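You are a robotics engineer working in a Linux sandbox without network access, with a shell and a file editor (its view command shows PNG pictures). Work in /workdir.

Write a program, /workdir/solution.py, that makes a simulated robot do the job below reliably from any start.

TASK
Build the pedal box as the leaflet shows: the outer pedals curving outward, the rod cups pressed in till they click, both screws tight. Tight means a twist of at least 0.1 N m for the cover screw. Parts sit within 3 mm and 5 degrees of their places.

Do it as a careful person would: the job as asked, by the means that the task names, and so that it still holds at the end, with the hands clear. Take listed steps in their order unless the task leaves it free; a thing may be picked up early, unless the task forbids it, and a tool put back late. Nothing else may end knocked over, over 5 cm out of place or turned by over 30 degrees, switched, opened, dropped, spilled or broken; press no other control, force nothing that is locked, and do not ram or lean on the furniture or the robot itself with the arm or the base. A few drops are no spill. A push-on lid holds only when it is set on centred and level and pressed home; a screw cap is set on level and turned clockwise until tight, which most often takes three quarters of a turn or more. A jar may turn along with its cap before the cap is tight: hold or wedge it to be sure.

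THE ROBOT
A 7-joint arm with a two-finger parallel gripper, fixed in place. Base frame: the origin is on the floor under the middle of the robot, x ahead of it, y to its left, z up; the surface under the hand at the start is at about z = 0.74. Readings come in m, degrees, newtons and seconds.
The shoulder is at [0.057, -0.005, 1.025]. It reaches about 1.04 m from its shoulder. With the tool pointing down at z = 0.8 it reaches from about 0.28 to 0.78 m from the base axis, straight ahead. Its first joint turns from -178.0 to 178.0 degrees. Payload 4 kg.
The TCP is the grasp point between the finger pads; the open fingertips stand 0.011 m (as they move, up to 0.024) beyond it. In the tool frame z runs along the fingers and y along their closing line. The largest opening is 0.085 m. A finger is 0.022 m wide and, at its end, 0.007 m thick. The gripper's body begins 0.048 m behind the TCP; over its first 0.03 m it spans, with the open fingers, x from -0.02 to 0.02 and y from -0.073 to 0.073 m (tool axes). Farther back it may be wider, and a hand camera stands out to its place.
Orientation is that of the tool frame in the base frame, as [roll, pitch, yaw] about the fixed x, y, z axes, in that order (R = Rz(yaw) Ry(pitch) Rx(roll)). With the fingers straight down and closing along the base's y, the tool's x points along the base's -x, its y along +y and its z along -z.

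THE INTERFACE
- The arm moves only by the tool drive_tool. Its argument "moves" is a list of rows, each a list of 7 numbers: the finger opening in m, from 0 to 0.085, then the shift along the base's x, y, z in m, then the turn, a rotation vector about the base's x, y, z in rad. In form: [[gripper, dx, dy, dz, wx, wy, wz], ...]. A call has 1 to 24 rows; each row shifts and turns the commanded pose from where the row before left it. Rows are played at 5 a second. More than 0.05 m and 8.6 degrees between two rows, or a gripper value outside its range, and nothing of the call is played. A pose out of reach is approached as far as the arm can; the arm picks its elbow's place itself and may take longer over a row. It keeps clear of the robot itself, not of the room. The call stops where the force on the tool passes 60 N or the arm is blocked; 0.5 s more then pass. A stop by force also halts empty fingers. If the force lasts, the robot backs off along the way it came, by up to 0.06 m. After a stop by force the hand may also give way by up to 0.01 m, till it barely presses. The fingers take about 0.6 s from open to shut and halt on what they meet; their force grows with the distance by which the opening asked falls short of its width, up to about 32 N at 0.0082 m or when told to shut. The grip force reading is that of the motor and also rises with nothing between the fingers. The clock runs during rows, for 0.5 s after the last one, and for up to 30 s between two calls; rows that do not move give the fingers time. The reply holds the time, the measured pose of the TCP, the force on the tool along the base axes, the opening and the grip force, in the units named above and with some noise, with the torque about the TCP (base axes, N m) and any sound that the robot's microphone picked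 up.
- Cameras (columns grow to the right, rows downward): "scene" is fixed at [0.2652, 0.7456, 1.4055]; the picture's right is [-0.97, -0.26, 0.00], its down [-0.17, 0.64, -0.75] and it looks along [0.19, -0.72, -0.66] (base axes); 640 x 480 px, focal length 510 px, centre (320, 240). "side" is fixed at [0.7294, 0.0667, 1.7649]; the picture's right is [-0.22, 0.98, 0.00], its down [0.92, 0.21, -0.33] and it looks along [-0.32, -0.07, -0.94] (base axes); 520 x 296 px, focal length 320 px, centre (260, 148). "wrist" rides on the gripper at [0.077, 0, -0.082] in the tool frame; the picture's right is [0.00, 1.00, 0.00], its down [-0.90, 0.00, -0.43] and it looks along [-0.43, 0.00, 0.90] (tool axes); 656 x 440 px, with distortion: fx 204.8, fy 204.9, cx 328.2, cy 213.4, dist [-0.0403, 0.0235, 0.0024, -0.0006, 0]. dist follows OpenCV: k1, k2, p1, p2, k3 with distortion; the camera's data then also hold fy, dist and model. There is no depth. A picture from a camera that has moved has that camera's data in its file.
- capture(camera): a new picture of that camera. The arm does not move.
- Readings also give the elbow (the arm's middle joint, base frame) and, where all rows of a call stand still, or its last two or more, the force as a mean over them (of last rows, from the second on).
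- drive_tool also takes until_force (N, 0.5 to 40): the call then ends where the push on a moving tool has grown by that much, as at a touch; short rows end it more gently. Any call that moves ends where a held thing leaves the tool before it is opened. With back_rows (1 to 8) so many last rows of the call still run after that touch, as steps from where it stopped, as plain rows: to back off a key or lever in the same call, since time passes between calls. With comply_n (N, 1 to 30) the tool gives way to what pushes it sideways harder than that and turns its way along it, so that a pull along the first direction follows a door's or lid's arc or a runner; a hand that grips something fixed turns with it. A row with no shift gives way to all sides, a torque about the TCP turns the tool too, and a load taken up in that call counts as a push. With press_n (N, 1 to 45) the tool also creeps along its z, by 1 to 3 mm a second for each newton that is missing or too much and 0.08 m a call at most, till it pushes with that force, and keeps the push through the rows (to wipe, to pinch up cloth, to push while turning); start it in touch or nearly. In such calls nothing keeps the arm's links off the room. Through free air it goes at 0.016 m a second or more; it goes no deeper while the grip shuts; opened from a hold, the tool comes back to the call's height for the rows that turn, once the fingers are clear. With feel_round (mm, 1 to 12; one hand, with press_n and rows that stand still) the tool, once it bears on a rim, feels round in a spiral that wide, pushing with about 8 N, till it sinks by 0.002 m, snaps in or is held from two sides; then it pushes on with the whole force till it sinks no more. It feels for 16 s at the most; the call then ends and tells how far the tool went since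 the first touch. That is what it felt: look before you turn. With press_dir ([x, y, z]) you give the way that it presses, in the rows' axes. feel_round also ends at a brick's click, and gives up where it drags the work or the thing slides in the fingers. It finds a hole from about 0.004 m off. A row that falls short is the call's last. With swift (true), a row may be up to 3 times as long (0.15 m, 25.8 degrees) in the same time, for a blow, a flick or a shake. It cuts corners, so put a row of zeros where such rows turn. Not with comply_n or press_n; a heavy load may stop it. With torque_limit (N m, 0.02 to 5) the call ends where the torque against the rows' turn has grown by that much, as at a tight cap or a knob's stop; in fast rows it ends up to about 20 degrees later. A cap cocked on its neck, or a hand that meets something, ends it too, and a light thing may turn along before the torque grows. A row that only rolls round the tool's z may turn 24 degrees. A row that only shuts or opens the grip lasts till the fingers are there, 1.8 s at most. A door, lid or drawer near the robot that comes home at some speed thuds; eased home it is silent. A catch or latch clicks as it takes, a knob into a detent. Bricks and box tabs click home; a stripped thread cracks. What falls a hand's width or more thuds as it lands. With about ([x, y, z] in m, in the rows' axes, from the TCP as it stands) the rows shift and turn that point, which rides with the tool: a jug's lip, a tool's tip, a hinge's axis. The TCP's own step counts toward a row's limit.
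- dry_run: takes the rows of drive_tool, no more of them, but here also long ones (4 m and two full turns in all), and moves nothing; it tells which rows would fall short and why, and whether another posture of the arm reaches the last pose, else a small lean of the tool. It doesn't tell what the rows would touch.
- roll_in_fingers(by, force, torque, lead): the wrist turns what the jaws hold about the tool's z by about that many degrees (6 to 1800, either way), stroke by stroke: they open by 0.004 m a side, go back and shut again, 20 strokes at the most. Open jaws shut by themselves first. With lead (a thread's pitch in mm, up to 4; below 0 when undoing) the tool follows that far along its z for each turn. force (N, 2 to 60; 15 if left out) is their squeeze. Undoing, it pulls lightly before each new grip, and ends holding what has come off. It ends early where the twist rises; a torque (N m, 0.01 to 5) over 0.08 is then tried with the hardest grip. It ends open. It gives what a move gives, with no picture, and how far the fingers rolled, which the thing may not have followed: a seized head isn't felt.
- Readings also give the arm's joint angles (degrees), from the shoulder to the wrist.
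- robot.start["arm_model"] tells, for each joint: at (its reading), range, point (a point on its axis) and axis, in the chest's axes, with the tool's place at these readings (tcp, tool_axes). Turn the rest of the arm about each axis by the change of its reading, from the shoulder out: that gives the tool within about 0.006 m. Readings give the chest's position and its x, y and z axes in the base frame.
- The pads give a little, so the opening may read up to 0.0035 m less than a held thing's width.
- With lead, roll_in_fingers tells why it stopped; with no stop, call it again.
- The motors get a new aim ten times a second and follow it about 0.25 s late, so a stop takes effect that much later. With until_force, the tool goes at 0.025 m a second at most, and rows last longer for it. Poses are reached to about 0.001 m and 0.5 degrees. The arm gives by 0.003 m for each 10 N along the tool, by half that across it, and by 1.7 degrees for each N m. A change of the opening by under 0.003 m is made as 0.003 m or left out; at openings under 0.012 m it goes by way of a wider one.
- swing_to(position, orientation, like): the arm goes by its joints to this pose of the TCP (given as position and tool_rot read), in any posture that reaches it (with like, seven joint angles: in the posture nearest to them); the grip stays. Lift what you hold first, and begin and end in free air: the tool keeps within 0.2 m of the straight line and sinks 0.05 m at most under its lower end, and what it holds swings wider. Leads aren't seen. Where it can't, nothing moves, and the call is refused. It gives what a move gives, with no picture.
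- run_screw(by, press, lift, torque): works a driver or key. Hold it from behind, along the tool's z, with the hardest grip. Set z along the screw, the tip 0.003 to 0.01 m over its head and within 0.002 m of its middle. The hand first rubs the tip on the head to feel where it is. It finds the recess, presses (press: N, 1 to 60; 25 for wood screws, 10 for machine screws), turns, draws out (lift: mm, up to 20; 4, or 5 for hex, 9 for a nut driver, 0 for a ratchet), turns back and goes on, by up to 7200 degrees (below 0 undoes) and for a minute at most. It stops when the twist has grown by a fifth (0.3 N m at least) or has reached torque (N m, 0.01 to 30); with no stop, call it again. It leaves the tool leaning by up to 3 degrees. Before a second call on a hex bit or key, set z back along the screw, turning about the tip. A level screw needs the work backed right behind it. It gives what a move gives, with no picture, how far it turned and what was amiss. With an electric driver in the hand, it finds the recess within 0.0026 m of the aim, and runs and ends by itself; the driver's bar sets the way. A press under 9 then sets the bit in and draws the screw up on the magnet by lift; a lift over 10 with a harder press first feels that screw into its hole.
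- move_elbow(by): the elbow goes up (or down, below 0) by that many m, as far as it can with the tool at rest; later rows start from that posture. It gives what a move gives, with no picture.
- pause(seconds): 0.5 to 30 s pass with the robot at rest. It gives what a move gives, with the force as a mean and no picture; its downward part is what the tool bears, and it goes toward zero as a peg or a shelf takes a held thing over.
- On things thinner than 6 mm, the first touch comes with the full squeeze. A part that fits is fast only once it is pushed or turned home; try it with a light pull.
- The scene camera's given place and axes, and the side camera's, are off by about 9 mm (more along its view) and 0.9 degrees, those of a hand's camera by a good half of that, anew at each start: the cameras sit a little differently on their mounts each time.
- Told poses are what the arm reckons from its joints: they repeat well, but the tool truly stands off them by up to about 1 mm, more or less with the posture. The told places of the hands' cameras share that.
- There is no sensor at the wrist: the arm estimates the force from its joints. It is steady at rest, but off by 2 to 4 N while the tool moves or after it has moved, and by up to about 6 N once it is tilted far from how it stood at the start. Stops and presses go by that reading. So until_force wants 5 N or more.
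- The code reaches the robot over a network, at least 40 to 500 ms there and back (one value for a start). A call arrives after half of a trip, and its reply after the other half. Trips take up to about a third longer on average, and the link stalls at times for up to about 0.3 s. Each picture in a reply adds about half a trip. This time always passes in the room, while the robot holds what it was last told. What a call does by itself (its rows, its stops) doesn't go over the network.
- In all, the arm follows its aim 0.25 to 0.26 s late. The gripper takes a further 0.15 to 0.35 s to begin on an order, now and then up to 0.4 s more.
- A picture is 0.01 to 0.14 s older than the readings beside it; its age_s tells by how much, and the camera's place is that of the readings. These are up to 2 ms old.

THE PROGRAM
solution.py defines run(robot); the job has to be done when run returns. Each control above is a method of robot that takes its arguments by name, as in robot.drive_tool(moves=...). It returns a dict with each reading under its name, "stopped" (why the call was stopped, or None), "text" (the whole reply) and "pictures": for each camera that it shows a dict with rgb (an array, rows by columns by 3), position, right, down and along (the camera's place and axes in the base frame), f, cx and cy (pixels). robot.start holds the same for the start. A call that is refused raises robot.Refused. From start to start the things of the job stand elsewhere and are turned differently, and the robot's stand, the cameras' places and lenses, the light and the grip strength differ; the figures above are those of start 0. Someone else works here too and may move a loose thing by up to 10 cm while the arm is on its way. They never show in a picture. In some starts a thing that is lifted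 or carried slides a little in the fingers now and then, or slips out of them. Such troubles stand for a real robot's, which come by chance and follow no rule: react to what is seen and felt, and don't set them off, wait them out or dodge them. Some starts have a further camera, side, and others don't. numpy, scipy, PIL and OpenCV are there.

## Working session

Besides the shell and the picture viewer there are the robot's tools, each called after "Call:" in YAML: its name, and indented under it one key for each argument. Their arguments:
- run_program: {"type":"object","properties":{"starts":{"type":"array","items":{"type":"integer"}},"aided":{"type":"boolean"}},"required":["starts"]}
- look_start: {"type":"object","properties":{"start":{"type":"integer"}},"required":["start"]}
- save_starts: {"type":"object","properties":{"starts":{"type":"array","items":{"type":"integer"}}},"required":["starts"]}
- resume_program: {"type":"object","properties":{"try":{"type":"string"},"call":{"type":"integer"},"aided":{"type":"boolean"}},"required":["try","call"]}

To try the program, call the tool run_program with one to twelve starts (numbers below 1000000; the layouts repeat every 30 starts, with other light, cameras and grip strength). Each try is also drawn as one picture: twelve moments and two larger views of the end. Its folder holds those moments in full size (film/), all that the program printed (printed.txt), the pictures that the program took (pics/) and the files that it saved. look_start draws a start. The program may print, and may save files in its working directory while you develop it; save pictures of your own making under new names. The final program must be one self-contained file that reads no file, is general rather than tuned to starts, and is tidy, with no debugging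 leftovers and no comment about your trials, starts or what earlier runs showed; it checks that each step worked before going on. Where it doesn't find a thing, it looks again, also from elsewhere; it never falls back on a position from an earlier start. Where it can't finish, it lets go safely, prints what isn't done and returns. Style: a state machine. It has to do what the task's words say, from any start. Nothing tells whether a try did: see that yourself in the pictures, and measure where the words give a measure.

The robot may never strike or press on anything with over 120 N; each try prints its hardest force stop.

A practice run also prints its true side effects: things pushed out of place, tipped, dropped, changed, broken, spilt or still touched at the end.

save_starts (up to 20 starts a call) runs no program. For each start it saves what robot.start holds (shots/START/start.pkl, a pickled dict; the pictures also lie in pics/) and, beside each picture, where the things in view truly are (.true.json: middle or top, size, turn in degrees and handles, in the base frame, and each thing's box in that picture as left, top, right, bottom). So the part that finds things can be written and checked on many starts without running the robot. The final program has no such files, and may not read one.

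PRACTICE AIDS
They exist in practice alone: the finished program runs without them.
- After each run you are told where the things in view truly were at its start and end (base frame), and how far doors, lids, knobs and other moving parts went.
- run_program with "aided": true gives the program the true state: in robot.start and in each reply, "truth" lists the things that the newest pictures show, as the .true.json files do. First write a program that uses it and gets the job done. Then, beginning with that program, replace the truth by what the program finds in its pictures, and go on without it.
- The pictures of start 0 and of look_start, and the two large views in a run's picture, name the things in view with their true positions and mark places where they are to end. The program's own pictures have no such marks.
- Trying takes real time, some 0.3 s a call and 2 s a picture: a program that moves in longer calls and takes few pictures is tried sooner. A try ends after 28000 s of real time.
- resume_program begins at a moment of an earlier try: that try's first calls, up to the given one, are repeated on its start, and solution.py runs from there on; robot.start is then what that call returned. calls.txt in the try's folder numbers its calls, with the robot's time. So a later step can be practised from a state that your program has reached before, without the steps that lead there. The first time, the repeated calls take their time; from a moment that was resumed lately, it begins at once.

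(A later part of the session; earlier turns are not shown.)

View /workdir/tmp/a.png

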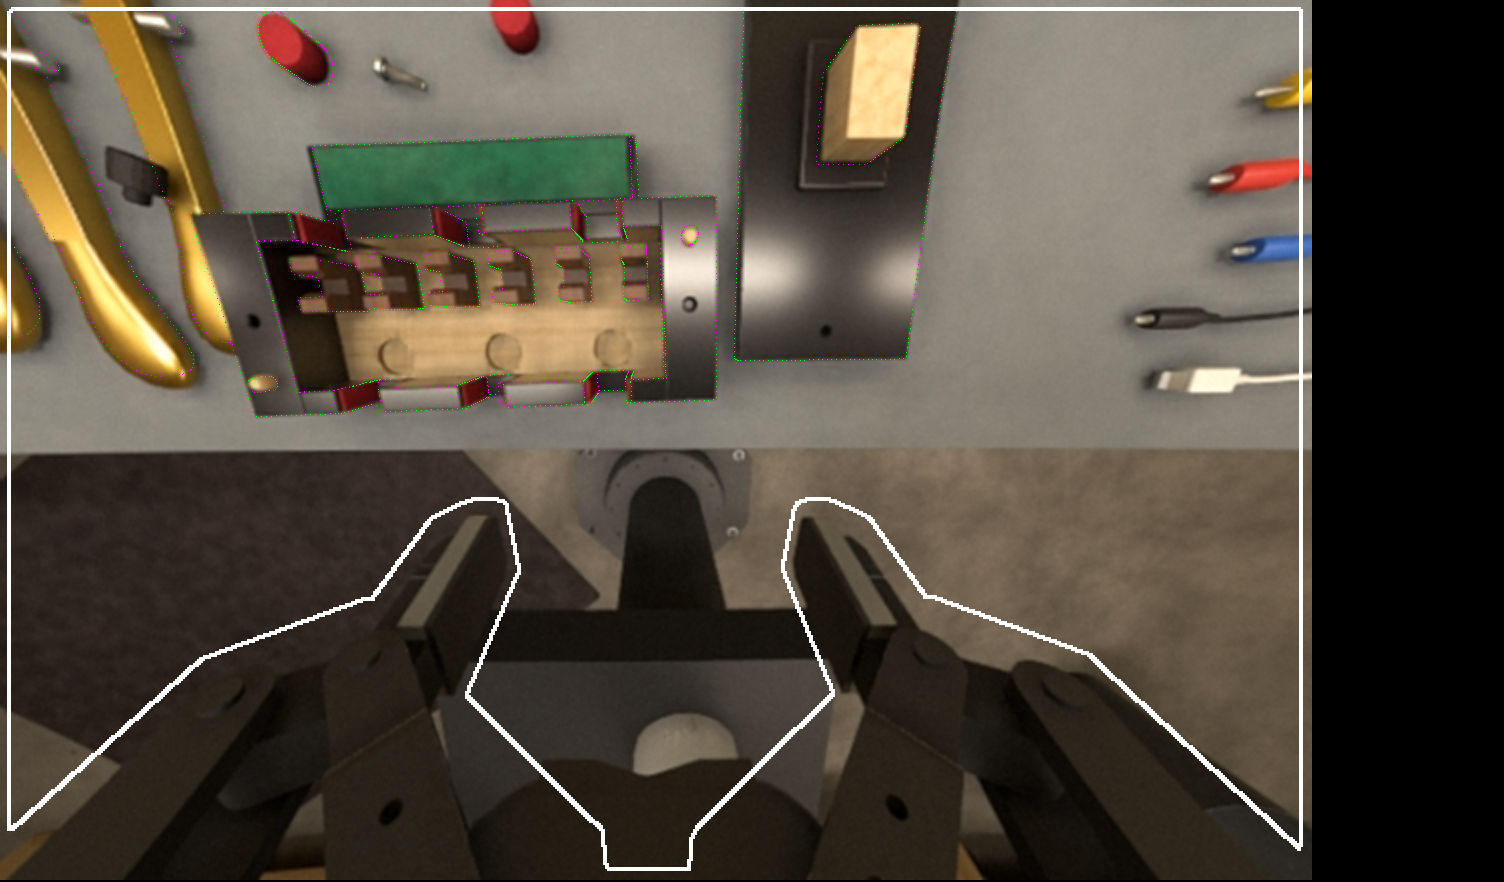

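```bash
cd /workdir && ls dev runs && wc -l dev/*.py
```

```text
dev:
ba0.py
base.py
c1.py
dims.py
e1.py
e10.py
e11.py
e12.py
e13.py
e14.py
e15.py
e16.py
e2.py
e3.py
e4.py
e5.py
e6.py
e7.py
e8.py
e9.py
ex.py
lib.py
m0_base.py
m1_cam.py
m2_shapes.py
m3_fit.py
meas.py
mont.py
t.py

runs:
003_start0
004_start21
005_start21
006_start0
007_start21
008_start21
009_start21
010_start21
011_start21
012_start21
013_start21
014_start21
015_start21
016_start21
017_start21
018_start21
019_start0
019_start1
019_start2
019_start3
019_start4
019_start5
020_start0
020_start1
020_start12
020_start13
020_start14
020_start2
020_start23
020_start28
020_start4
020_start9
   41 dev/ba0.py
   25 dev/base.py
   10 dev/c1.py
   39 dev/dims.py
   15 dev/e1.py
   11 dev/e10.py
   11 dev/e11.py
   20 dev/e12.py
   16 dev/e13.py
   16 dev/e14.py
   16 dev/e15.py
   19 dev/e16.py
   23 dev/e2.py
   24 dev/e3.py
   15 dev/e4.py
   19 dev/e5.py
   17 dev/e6.py
   25 dev/e7.py
    8 dev/e8.py
   10 dev/e9.py
   63 dev/ex.py
   50 dev/lib.py
  147 dev/m0_base.py
  147 dev/m1_cam.py
  149 dev/m2_shapes.py
   95 dev/m3_fit.py
   39 dev/meas.py
   18 dev/mont.py
    6 dev/t.py
 1094 total
```

```bash
cd /workdir && cat dev/m0_base.py dev/m1_cam.py
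```

```text
import itertools
import math
from functools import cached_property, lru_cache

import cv2
import numpy as np
from scipy import ndimage, optimize
from scipy.spatial import ConvexHull
from scipy.spatial.transform import Rotation

TABLE = 0.74
BENCH = ((0.24, 0.94), (-0.44, 0.68))
X, Y, Z = np.eye(3)


class Trouble(Exception):
    """A step did not come out as it should."""


# ---------------------------------------------------------------- geometry

def unit(v):
    v = np.asarray(v, float)
    return v / np.linalg.norm(v, axis=-1, keepdims=True)


def rot(axis, degrees):
    return Rotation.from_rotvec(unit(axis) * math.radians(degrees)).as_matrix()


def pose(p=(0, 0, 0), R=np.eye(3)):
    T = np.eye(4)
    T[:3, :3], T[:3, 3] = R, p
    return T


def flat_pose(x, y, yaw, z=TABLE):
    return pose((x, y, z), rot(Z, yaw))


def inv(T):
    return pose(-T[:3, :3].T @ T[:3, 3], T[:3, :3].T)


def apply(T, points):
    return np.asarray(points, float) @ T[:3, :3].T + T[:3, 3]


def shifted(T, by):
    return pose(T[:3, 3] + by, T[:3, :3])


def twist_pose(v):
    """Pose from a shift (first three numbers) and a rotation vector."""
    return pose(v[:3], Rotation.from_rotvec(v[3:]).as_matrix())


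def turn_between(A, B):
    """Rotation vector, in base axes, that turns the axes of A into those of B."""
    return Rotation.from_matrix(B[:3, :3] @ A[:3, :3].T).as_rotvec()


def heading(v):
    return math.degrees(math.atan2(v[1], v[0]))


def level(degrees):
    return np.array([math.cos(math.radians(degrees)), math.sin(math.radians(degrees)), 0.0])


def hand_axes(yaw, lean=0.0):
    """Tool axes that point down, with the camera behind the hand as seen along `yaw`.
    A positive lean swings the fingertips ahead, which lowers the camera."""
    return rot(Z, yaw) @ rot(Y, -lean) @ np.diag([-1.0, 1.0, -1.0])


# ---------------------------------------------------------------- arm kinematics

class Kinematics:
    """The arm as shoulder, elbow and wrist; good enough to choose among postures."""

    def __init__(self, start):
        model = start["arm_model"]
        points = np.array(model["point"] + [model["tcp"]]) + start["chest position"]
        self.limits = np.array(model["range"], float)
        self.shoulder = np.array([points[0, 0], points[0, 1], points[1, 2]])
        self.upper = np.linalg.norm(points[3] - points[1])
        self.fore = np.linalg.norm(points[5] - points[3])
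        self.hand = np.linalg.norm(points[7] - points[5])

    @staticmethod
    def _turns(axis, angles):
        c, s = np.cos(angles), np.sin(angles)
        i, j = (0, 1) if axis == "z" else (2, 0)
        R = np.tile(np.eye(3), (len(angles), 1, 1))
        R[:, i, i], R[:, i, j], R[:, j, i], R[:, j, j] = c, -s, s, c
        return R

    def forward(self, q):
        """Elbows, wrists, TCPs and tool axes for rows of joint angles."""
        q = np.radians(np.atleast_2d(q))
        R = self._turns("z", q[:, 0]) @ self._turns("y", q[:, 1])
        elbow = self.shoulder + self.upper * R[:, :, 2]
        R = R @ self._turns("z", -q[:, 2]) @ self._turns("y", q[:, 3])
        wrist = elbow + self.fore * R[:, :, 2]
        R = R @ self._turns("z", -q[:, 4]) @ self._turns("y", q[:, 5]) @ self._turns("z", -q[:, 6])
        return elbow, wrist, wrist + self.hand * R[:, :, 2], R * [-1, -1, 1]

    def postures(self, T, swivel=np.radians(np.arange(-70, 71, 10))):
        """Joint angles that reach T, one row for each swivel of the elbow away from straight up."""
        wrist = T[:3, 3] - self.hand * T[:3, 2]
        span = np.linalg.norm(wrist - self.shoulder)
        a, b = self.upper, self.fore
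        if not abs(a - b) < span < a + b:
            return None
        along = (wrist - self.shoulder) / span
        up = unit(Z - along * along[2])
        side = np.cross(along, up)
        cos = (a * a + span * span - b * b) / (2 * a * span)
        u = cos * along + math.sqrt(1 - cos * cos) * (np.outer(np.cos(swivel), up) + np.outer(np.sin(swivel), side))
        q = np.zeros((len(swivel), 7))
        q[:, 0], q[:, 1] = np.arctan2(u[:, 1], u[:, 0]), np.arccos(u[:, 2])
        R = self._turns("z", q[:, 0]) @ self._turns("y", q[:, 1])
        f = np.einsum("nji,nj->ni", R, (along * span - a * u) / b)
        q[:, 2], q[:, 3] = -np.arctan2(f[:, 1], f[:, 0]), np.arccos(f[:, 2].clip(-1, 1))
        R = R @ self._turns("z", -q[:, 2]) @ self._turns("y", q[:, 3])
        M = R.transpose(0, 2, 1) @ (T[:3, :3] * [-1, -1, 1])
        q[:, 4] = -np.arctan2(M[:, 1, 2], M[:, 0, 2])
        q[:, 5] = np.arccos(M[:, 2, 2].clip(-1, 1))
        q[:, 6] = -np.arctan2(M[:, 2, 1], -M[:, 2, 0])
        return np.degrees(q)

    def best(self, *poses):
        """The least strained posture that serves all the poses: (cost, angles at the first), or None."""
        rows = [self.postures(T) for T in poses]
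        if any(q is None for q in rows):
            return None
        q = np.array(rows)
        room = np.minimum(q - self.limits[:, 0], self.limits[:, 1] - q)
        room[:, :, 3] = np.minimum(room[:, :, 3], q[:, :, 3] - 12)
        room = np.minimum(room.min(axis=2), q[:, :, 5] - 5).min(axis=0)
        room[np.abs(q - q[0]).max(axis=(0, 2)) > 100] = -1
        swivel = np.linspace(-1, 1, q.shape[1])
        cost = np.where(room > 4, 1.5 * swivel ** 2 + 2 * (np.maximum(0, 25 - room) / 20) ** 2, np.inf)
        k = int(np.argmin(cost))
        return (float(cost[k]), q[0, k]) if np.isfinite(cost[k]) else None


# ---------------------------------------------------------------- pictures

class Camera:
    """What is known of the hand's camera: its told mount, the error of that, and the table's hue as it sees it."""

    def __init__(self):
        self.mount = None
        self.correction = np.eye(4)
        self.hue = None


class View:
    """A picture of the hand's camera, with where the camera stood and how wide the fingers were."""

    def __init__(self, camera, data, opening):
        self.camera = camera
        self.opening = opening
        self.rgb = np.asarray(data["rgb"], np.uint8)
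        self.size = self.rgb.shape[:2]
        self.focal = np.array([data["f"], data.get("fy", data["f"])], float)
        self.centre = np.array([data["cx"], data["cy"]], float) - 0.5
        self.dist = np.array(data.get("dist", np.zeros(5)), float)
        axes = Rotation.from_matrix(np.array([data["right"], data["down"], data["along"]]).T).as_matrix()
        self.told = pose(data["position"], axes)

    @property
    def T(self):
        return self.told @ self.camera.correction

    @property
    def eye(self):
        return self.T[:3, 3]

    @property
    def tool(self):
        return self.told @ inv(self.camera.mount)

    def project(self, points):
        local = apply(inv(self.T), points)
        depth = np.maximum(local[..., 2], 1e-4)
        x, y = local[..., 0] / depth, local[..., 1] / depth
        k1, k2, p1, p2, k3 = self.dist
        xx, yy = np.minimum(x * x, 3.0), np.minimum(y * y, 3.0)
        xy, r2 = np.clip(x * y, -3.0, 3.0), np.minimum(xx + yy, 4.0)
        radial = 1 + r2 * (k1 + r2 * (k2 + r2 * k3))
        u = x * radial + 2 * p1 * xy + p2 * (r2 + 2 * xx)
        v = y * radial + p1 * (r2 + 2 * yy) + 2 * p2 * xy
        return np.stack([u, v], axis=-1) * self.focal + self.centre

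    def bearings(self, pixels):
        """Unit rays through the pixels, in the camera's axes."""
        K = np.array([[self.focal[0], 0, self.centre[0]], [0, self.focal[1], self.centre[1]], [0, 0, 1]])
        flat = cv2.undistortPointsIter(np.asarray(pixels, float).reshape(-1, 1, 2), K, self.dist, None, None,
                                       (cv2.TERM_CRITERIA_COUNT, 20, 0)).reshape(-1, 2)
        return unit(np.c_[flat, np.ones(len(flat))])

    def outline(self, shape, T):
        """Mask of the pixels that a shape covers."""
        mask = np.zeros(self.size, np.uint8)
        for solid in shape.solids:
            corners = apply(T, solid.corners)
            if apply(inv(self.T), corners)[:, 2].min() > 0.004:
                pixels = np.clip(self.project(corners), -2000, 2000)
                cv2.fillConvexPoly(mask, cv2.convexHull((pixels * 16).round().astype(np.int32)), 1, shift=4)
        return mask

    @cached_property
    def open(self):
        """1 where neither the hand nor the picture's rim is in the way."""
        hand = self.outline(hand_shape(round(self.opening * 1000)), self.tool)
        hand[0] = hand[-self.size[0] // 7:] = hand[:, [0, -1]] = 1
        return 1 - cv2.dilate(hand, cv2.getStructuringElement(cv2.MORPH_ELLIPSE, (9, 9)))

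    def bench_colours(self):
        """Colours of the pixels that look toward the bench."""
        pixels = self.project(bench_grid(0.006, TABLE)).reshape(-1, 2)
        colours = sample(self.rgb, pixels)[sample(self.open, pixels) > 0].astype(float)
        return colours[(colours.min(axis=1) > 55) & (colours.max(axis=1) < 250)]

    @cached_property
    def table_colour(self):
        colours = self.bench_colours() / self.camera.hue
        levels = colours[np.ptp(colours, axis=1) < 0.06 * colours[:, 1], 1]
        return self.camera.hue * (densest(np.log(levels)[:, None], 0.12)[0] if len(levels) > 20 else 140)

    @property
    def tones(self):
        """The picture in multiples of the table's colour."""
        return self.rgb / self.table_colour.astype(np.float32)


def sample(image, pixels):
    """Values of an image at fractional pixels; zero outside."""
    flat = np.clip(pixels, -9, 9999).reshape(-1, 2).astype(np.float32)
    if not len(flat):
        return np.zeros(pixels.shape[:-1] + image.shape[2:], image.dtype)
    values = cv2.remap(image, np.resize(flat, (-(-len(flat) // 256), 256, 2)), None, cv2.INTER_LINEAR)
    return values.reshape((-1,) + image.shape[2:])[:len(flat)].reshape(pixels.shape[:-1] + image.shape[2:])


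def bench_grid(cell, z):
    """Points over the part of the bench that the arm works on; rows follow x, columns y."""
    xs, ys = (np.arange(low, high, cell) for low, high in BENCH)
    return np.stack(np.meshgrid(xs, ys, [z], indexing="ij"), axis=-1)[:, :, 0]


def densest(logs, width):
    """The most frequent value among rows of logarithms."""
    tries = logs[::max(1, len(logs) // 200)]
    middle = max(tries, key=lambda row: (np.abs(logs - row).max(axis=1) < width).sum())
    return np.exp(logs[np.abs(logs - middle).max(axis=1) < width].mean(axis=0))


def calibrate(camera, views):
    """Find the table's hue, and the mount's error from details that several views share."""
    colours = np.concatenate([view.bench_colours() for view in views])
    camera.hue = densest(np.log(colours / colours[:, 1:2]), 0.02)
    cell, height = 0.001, TABLE + 0.015
    grid, sift, found = bench_grid(cell, height), cv2.SIFT_create(contrastThreshold=0.012), []
    for view in views:
        pixels = view.project(grid)
        sharp = (np.linalg.norm(grid - view.eye, axis=-1) < 0.55) & (sample(view.open, pixels) > 0)
        marks, traits = sift.detectAndCompute(sample(cv2.cvtColor(view.rgb, cv2.COLOR_RGB2GRAY), pixels),
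                                              cv2.erode(sharp.astype(np.uint8), np.ones((11, 11))))
        if len(marks) > 10:
            places = grid[0, 0] + cell * np.array([(m.pt[1] - 0.25, m.pt[0] - 0.25, 0) for m in marks])
            found.append((view.told, places, traits, view.bearings(view.project(places))))
    pairs = [(a[0], b[0], a[3][m.queryIdx], b[3][m.trainIdx]) for a, b in itertools.combinations(found, 2)
             for m, n in cv2.BFMatcher().knnMatch(a[2], b[2], k=2)
             if m.distance < 0.75 * n.distance and np.linalg.norm(a[1][m.queryIdx] - b[1][m.trainIdx]) < 0.04]
    if len(pairs) < 100:
        raise Trouble("too few shared details to check the camera's mount")
    told_a, told_b, ray_a, ray_b = map(np.array, zip(*pairs))

    def misses(error):
        A, B = told_a @ twist_pose(error), told_b @ twist_pose(error)
        a, b = np.einsum("nij,nj->ni", A[:, :3, :3], ray_a), np.einsum("nij,nj->ni", B[:, :3, :3], ray_b)
        base = B[:, :3, 3] - A[:, :3, 3]
        spread = np.sqrt((np.cross(base, a) ** 2 + np.cross(base, b) ** 2).sum(axis=1) + 1e-9)
        return views[0].focal[0] * (np.cross(a, b) * base).sum(axis=1) / spread

    error = np.zeros(6)
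    for scale in (3, 1, 0.3):
        error = optimize.least_squares(misses, error, loss="cauchy", f_scale=scale, x_scale=0.001).x
    camera.correction = twist_pose(error)
    return len(pairs), np.median(np.abs(misses(error))), error
```

```bash
cd /workdir && cat dev/m2_shapes.py dev/m3_fit.py
```

```text
# ---------------------------------------------------------------- shapes of the parts and of the hand

# Colours as multiples of the table's colour.
TONES = {"table": (0.85, 0.85, 0.85), "black": (0.35, 0.32, 0.3), "red": (0.8, 0.2, 0.2), "gold": (1.2, 0.92, 0.35),
         "wood": (1.0, 0.82, 0.55), "brown": (0.6, 0.42, 0.3), "green": (0.38, 0.72, 0.55),
         "lime": (0.6, 0.95, 0.55), "grey": (0.45, 0.42, 0.4), "steel": (1.15, 1.08, 0.97)}
COLOURS = list(TONES)


class Solid:
    """A convex body of one colour, given by its corners in millimetres."""

    def __init__(self, corners, colour):
        corners = np.asarray(corners, float).reshape(-1, 3) / 1000
        hull = ConvexHull(corners)
        self.colour = COLOURS.index(colour)
        self.corners = corners[hull.vertices]
        self.planes = np.unique(hull.equations.round(6), axis=0)
        self.middle = self.corners.mean(axis=0)
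        self.radius = np.linalg.norm(self.corners - self.middle, axis=1).max()
        self.triangles = corners[hull.simplices]
        normals = hull.equations[:, :3]
        self.edges = [(*corners[np.intersect1d(hull.simplices[i], hull.simplices[j])], normals[i], normals[j])
                      for i, row in enumerate(hull.neighbors) for j in row
                      if j > i and normals[i] @ normals[j] < 0.9999]


class Shape:
    """A rigid body made of solids."""

    def __init__(self, *solids):
        self.solids = solids
        self.corners = np.concatenate([solid.corners for solid in solids])
        self.middle = (self.corners.min(axis=0) + self.corners.max(axis=0)) / 2
        self.radius = np.linalg.norm(self.corners - self.middle, axis=1).max()

    @cached_property
    def edge_points(self):
        """Points along the edges: their places, directions, the normals of both faces, and their lengths."""
        rows = []
        for a, b, first, second in (edge for solid in self.solids for edge in solid.edges):
            length = np.linalg.norm(b - a)
            count = math.ceil(length / min(0.003, self.radius / 12))
            rows += [(*(a + (b - a) * (k + 0.5) / count), *unit(b - a), *first, *second, length / count)
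                     for k in range(count)]
        return np.split(np.array(rows), [3, 6, 9, 12], axis=1)

    def cloud(self, spacing):
        """Points spread over the surface; `spacing` gives their distance for a place."""
        points = [self.corners]
        for a, b, c in (triangle for solid in self.solids for triangle in solid.triangles):
            step = min(map(spacing, (a, b, c)))
            n = math.ceil(max(np.linalg.norm([b - a, c - a, c - b], axis=1)) / step)
            u, v = np.array([(i, j) for i in range(n + 1) for j in range(n + 1 - i)]).T / n
            spread = a + np.outer(u, b - a) + np.outer(v, c - a)
            points.append(spread[np.unique(np.floor(spread / step), axis=0, return_index=True)[1]])
        return np.concatenate(points)

    def cast(self, T, eye, rays, depth, colour):
        """Note in `depth` and `colour` where the unit rays from `eye` meet this shape sooner."""
        eye, rays = apply(inv(T), eye), rays @ T[:3, :3]
        for solid in self.solids:
            offset = solid.middle - eye
            near = np.flatnonzero((rays @ offset) ** 2 >= offset @ offset - solid.radius ** 2)
            slope = solid.planes[:, :3] @ rays[near].T + 1e-12
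            t = -(solid.planes @ [*eye, 1])[:, None] / slope
            enter = np.where(slope < 0, t, 0).max(axis=0)
            met = (enter < np.where(slope > 0, t, np.inf).min(axis=0)) & (enter < depth[near])
            depth[near[met]], colour[near[met]] = enter[met], solid.colour


def block(xs, ys, zs, colour):
    return Solid([(x, y, z) for x in xs for y in ys for z in zs], colour)


def lathe(profile, colour, x=0.0, y=0.0):
    """A round body about z, from pairs of height and radius."""
    return Solid([(x + r * math.cos(a), y + r * math.sin(a), z)
                  for z, r in profile for a in np.arange(20) * math.pi / 10], colour)


LANES = (-70, 0, 70)


def box_shape():
    """Origin under the middle of the body; +y points to the green shelf."""
    top = 54.4
    solids = [block((-129.8, 129.8), (-51.7, 51.7), (1, 14.4), "black"), block((-102, 102), (-38.6, 38.6), (14, 14.5), "wood"),
              block((-90, 90), (51.7, 92), (1, 21), "black"), block((-87, 87), (60.8, 91.6), (21, 23.8), "green")]
    for s in (-1, 1):
        solids += [block((s * 102.8, s * 129.8), (-51.7, 51.7), (14, top), "black"),
                   block((s * 102.6, s * 102.8), (-38.8, 38.8), (14, top), "wood"),
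                   lathe(((top, 4), (63, 4), (65, 2.8)), "wood", s * 116, s * 33)]
        for xs in ((-102.8, -82.6), (-57.4, -12.6), (12.6, 57.4), (82.6, 102.8)):
            solids += [block(xs, (s * 39, s * 51.7), (14, top), "black"), block(xs, (s * 38.8, s * 39), (14, top), "wood")]
        for x in LANES:
            solids += [block((x + s * 10, x + s * 12.6), (t * 38.8, t * 51.7), (20, 53), "red") for t in (-1, 1)]
            solids += [block((x + s * 10.6, x + s * 23.9), ys, (14.5, z), "brown")
                       for ys, z in (((4.2, 11.5), 48), ((11.5, 23.5), 32), ((23.5, 30.5), 48))]
    return Shape(*solids)


def pedal_shape(bend):
    """Origin under the pin; +y points to the rear, and the foot curves toward `bend` times +x."""
    def section(y, half, shift):
        return [(bend * shift + s * (half - inset), y, z) for s in (-1, 1) for inset, z in ((2, 0), (0, 3), (0, 9), (3, 13))]

    foot = [(-83, 8.9, 0), (-100, 10, 1), (-120, 14, 4), (-140, 17.5, 9), (-152, 16, 13), (-160, 10, 15), (-163, 3, 16)]
    pin = lathe(((-21, 3), (21, 3)), "steel").corners * 1000
    return Shape(block((-9.1, 9.1), (-83, 42.7), (0.5, 13.2), "gold"), block((-13.3, 13.3), (42.7, 73.2), (0.5, 13.5), "gold"),
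                 Solid(pin[:, [2, 1, 0]] + (0, 0, 7), "steel"),
                 *(Solid(section(*a) + section(*b), "gold") for a, b in zip(foot, foot[1:])))


def fingertip(opening):
    """How far the fingertips stand beyond the TCP."""
    return math.sqrt(0.0575 ** 2 - (opening / 2 - 0.0057) ** 2) - 0.033


@lru_cache(maxsize=None)
def hand_shape(opening_mm):
    face, tip = opening_mm / 2, 1000 * fingertip(opening_mm / 1000)
    elbow = 65 + (opening_mm - 30) * 0.18

    def plate(half, side, outline):
        return Solid([(x, side * y, z) for x in (-half, half) for y, z in outline], "black")

    solids = [block((-20, 20), (-42, 42), (-105, -51), "black"), lathe(((-150, 38), (-100, 38)), "black"),
              lathe(((-310, 47), (-150, 47)), "black"), block((-55, -31), (-16, 16), (-122, -86), "black"),
              block((65, 100), (-14, 14), (-118, -86), "black"), block((37, 84), (-45, 45), (-172, -148), "black")]
    for side in (-1, 1):
        solids += [plate(11, side, ((face, tip), (face + 7.5, tip), (face + 13.5, tip - 7), (face + 13.5, tip - 38), (face, tip - 38))),
                   plate(14, side, ((face + 2, tip - 38), (face + 13.5, tip - 36), (face + 32, tip - 47), (elbow, -75),
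                                    (elbow - 10, -85), (30, -80))),
                   plate(19.5, side, ((face + 1, tip - 46), (face + 13, tip - 46), (22, -64), (6, -60)))]
    return Shape(*solids)


BOX = box_shape()
COVER = Shape(block((-134, 134), (-55, 55), (0.3, 14.9), "black"), block((-36, 36), (-25, 25), (14.9, 21), "black"),
              block((-21.6, 21.6), (-13.8, 13.8), (21, 55.3), "wood"))
FELT = Shape(lathe(((0, 11), (18, 11)), "red"))
CUP = Shape(lathe(((0, 8), (1, 9), (14.5, 9), (15.5, 8)), "black"), lathe(((-8.5, 3.4), (-7.5, 4.2), (0, 4.2)), "black"))
SCREW = Shape(lathe(((0, 5.25), (2.5, 5.25), (4.5, 3.2)), "steel"), lathe(((-20, 1.5), (-18, 2.5), (0, 2.5)), "steel"))
DRIVER = Shape(lathe(((0, 0.6), (6, 3), (12, 3)), "black"), lathe(((12, 3), (102, 3)), "steel"),
               lathe(((102, 8), (106, 11.5), (120, 11.5)), "lime"), lathe(((120, 11), (140, 15), (160, 16.5), (182, 16)), "grey"),
               lathe(((182, 16), (192, 15.5), (200, 11), (204, 4)), "lime"))


# ---------------------------------------------------------------- fitting shapes to pictures

FLAT = (0.02, 0.02, 0.001, 0, 0, 0.3)
FREE = (0.02, 0.02, 0.01, 0.4, 0.4, 0.4)
TONE_TABLE = np.array(list(TONES.values()))


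def trace(scene, eye, rays):
    """Distance and colour of what the rays meet first among pairs of shape and pose."""
    depth, colour = np.full(len(rays), np.inf), np.zeros(len(rays), int)
    for shape, T in scene:
        shape.cast(T, eye, rays, depth, colour)
    return depth, colour


class Edges:
    """The borders between colours that a shape should show in a view."""

    def __init__(self, view, shape, T, others):
        self.view = view
        points, along, first, second, length = shape.edge_points
        look = apply(inv(T), view.eye) - points
        front, other = (first * look).sum(axis=1) > 0, (second * look).sum(axis=1) > 0
        keep = (front != other) | (front & ((first * second).sum(axis=1) < 0.5))
        keep[keep] = sample(view.open, view.project(apply(T, points[keep]))) > 0
        points, along, length = points[keep], along[keep] @ T[:3, :3].T, length[keep, 0]
        rays = apply(T, points) - view.eye
        distance = np.linalg.norm(rays, axis=1)
        across = np.cross(rays / distance[:, None], along) + 1e-9
        nudges = np.array([-1.6, -0.15, 0.15, 1.6])[:, None, None] / view.focal[0]
        depth, colour = (v.reshape(4, -1) for v in trace(
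            [(shape, T), *others], view.eye, unit(unit(rays) + nudges * unit(across)).reshape(-1, 3)))
        keep = (colour[0] == colour[1]) & (colour[1] != colour[2]) & (colour[2] == colour[3])
        keep &= depth[1:3].max(axis=0) > distance - 0.0015
        self.points, self.colours = points[keep], colour[1:3, keep]
        self.weight = (length * np.linalg.norm(across, axis=1) * view.focal[0] / distance)[keep]
        world = apply(T, self.points)
        pixels = view.project(world)
        tangent = unit(view.project(world + 1e-4 * along[keep]) - pixels + 1e-12)
        self.normal = tangent[:, ::-1] * (-1, 1)
        self.normal *= np.sign(((view.project(world + 1e-4 * across[keep]) - pixels) * self.normal).sum(axis=1))[:, None]

    def search(self, T, reach):
        """Look up to `reach` pixels across each border for the step between its two colours."""
        pixels = self.view.project(apply(T, self.points))
        offsets = np.arange(-reach - 1, reach + 1.1, 0.5)
        lines = pixels[:, None] + offsets[:, None] * self.normal[:, None]
        tones = sample(self.view.tones, lines)
        change = TONE_TABLE[self.colours[1]] - TONE_TABLE[self.colours[0]]
        steps = tones[:, 2:] - tones[:, :-2]
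        rise = np.einsum("nkc,nc->nk", steps, change / (change ** 2).sum(axis=1, keepdims=True))
        shiny = (self.colours == COLOURS.index("steel")).any(axis=0)
        rise[shiny] = np.linalg.norm(steps[shiny], axis=2)
        rise *= sample(self.view.open, lines[:, 1:-1])
        peaks = (rise[:, 1:-1] >= rise[:, :-2]) & (rise[:, 1:-1] > rise[:, 2:])
        best = np.argmax(peaks * rise[:, 1:-1] * np.exp(-(offsets[2:-2] / (reach + 1)) ** 2), axis=1)
        rows = np.arange(len(best))
        a, b, c = (rise[rows, best + k] for k in range(3))
        self.found = peaks[rows, best] & (b > 0.07)
        offset = offsets[best + 2] + 0.25 * (c - a) / np.maximum(2 * b - a - c, 1e-6) * self.found
        self.target = (pixels * self.normal).sum(axis=1) + offset

    def misses(self, world):
        return (self.view.project(world) * self.normal).sum(axis=-1) - self.target


def fit(views, shape, T, slack=FLAT, others=(), axes=np.eye(3), reaches=(6, 3, 2)):
    """Move a shape till its borders lie on those in the pictures. `slack` tells how far it may be off along and
    about `axes`. Gives the pose and the share of the borders that were found there, or 0 if too few are in view."""
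    basis = np.kron(np.eye(2), axes) * slack
    start, middle, state = T, apply(T, shape.middle), np.zeros(6)
    for reach in reaches:
        borders = [edges for view in views if len((edges := Edges(view, shape, T, others)).points)]
        weight = np.concatenate([edges.weight for edges in borders] + [[]])
        if weight.sum() < 12:
            return T, 0.0
        for _ in range(2):
            misses, slopes = [], []
            for edges in borders:
                edges.search(T, reach)
                world = apply(T, edges.points)
                miss = edges.misses(world + 1e-5 * np.eye(4)[:, None, 1:])
                gradient = (miss[1:] - miss[0]).T / 1e-5
                misses.append(miss[0])
                slopes.append(np.c_[gradient, np.cross(world - middle, gradient)] @ basis)
            found = np.concatenate([edges.found for edges in borders])
            misses, slopes, step = np.concatenate(misses), np.concatenate(slopes), np.zeros(6)
            for scale in np.geomspace(reach / 2, reach / 6, 6):
                trust = found * weight / (1 + ((misses + slopes @ step) / scale) ** 2)
                step = -np.linalg.solve(slopes.T * trust @ slopes + np.eye(6), slopes.T * trust @ misses + state)
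            state = state + step
            T = pose(middle) @ twist_pose(basis @ state) @ pose(-middle) @ start
    return T, float(weight[found & (np.abs(misses + slopes @ step) < 1)].sum() / weight.sum())
```

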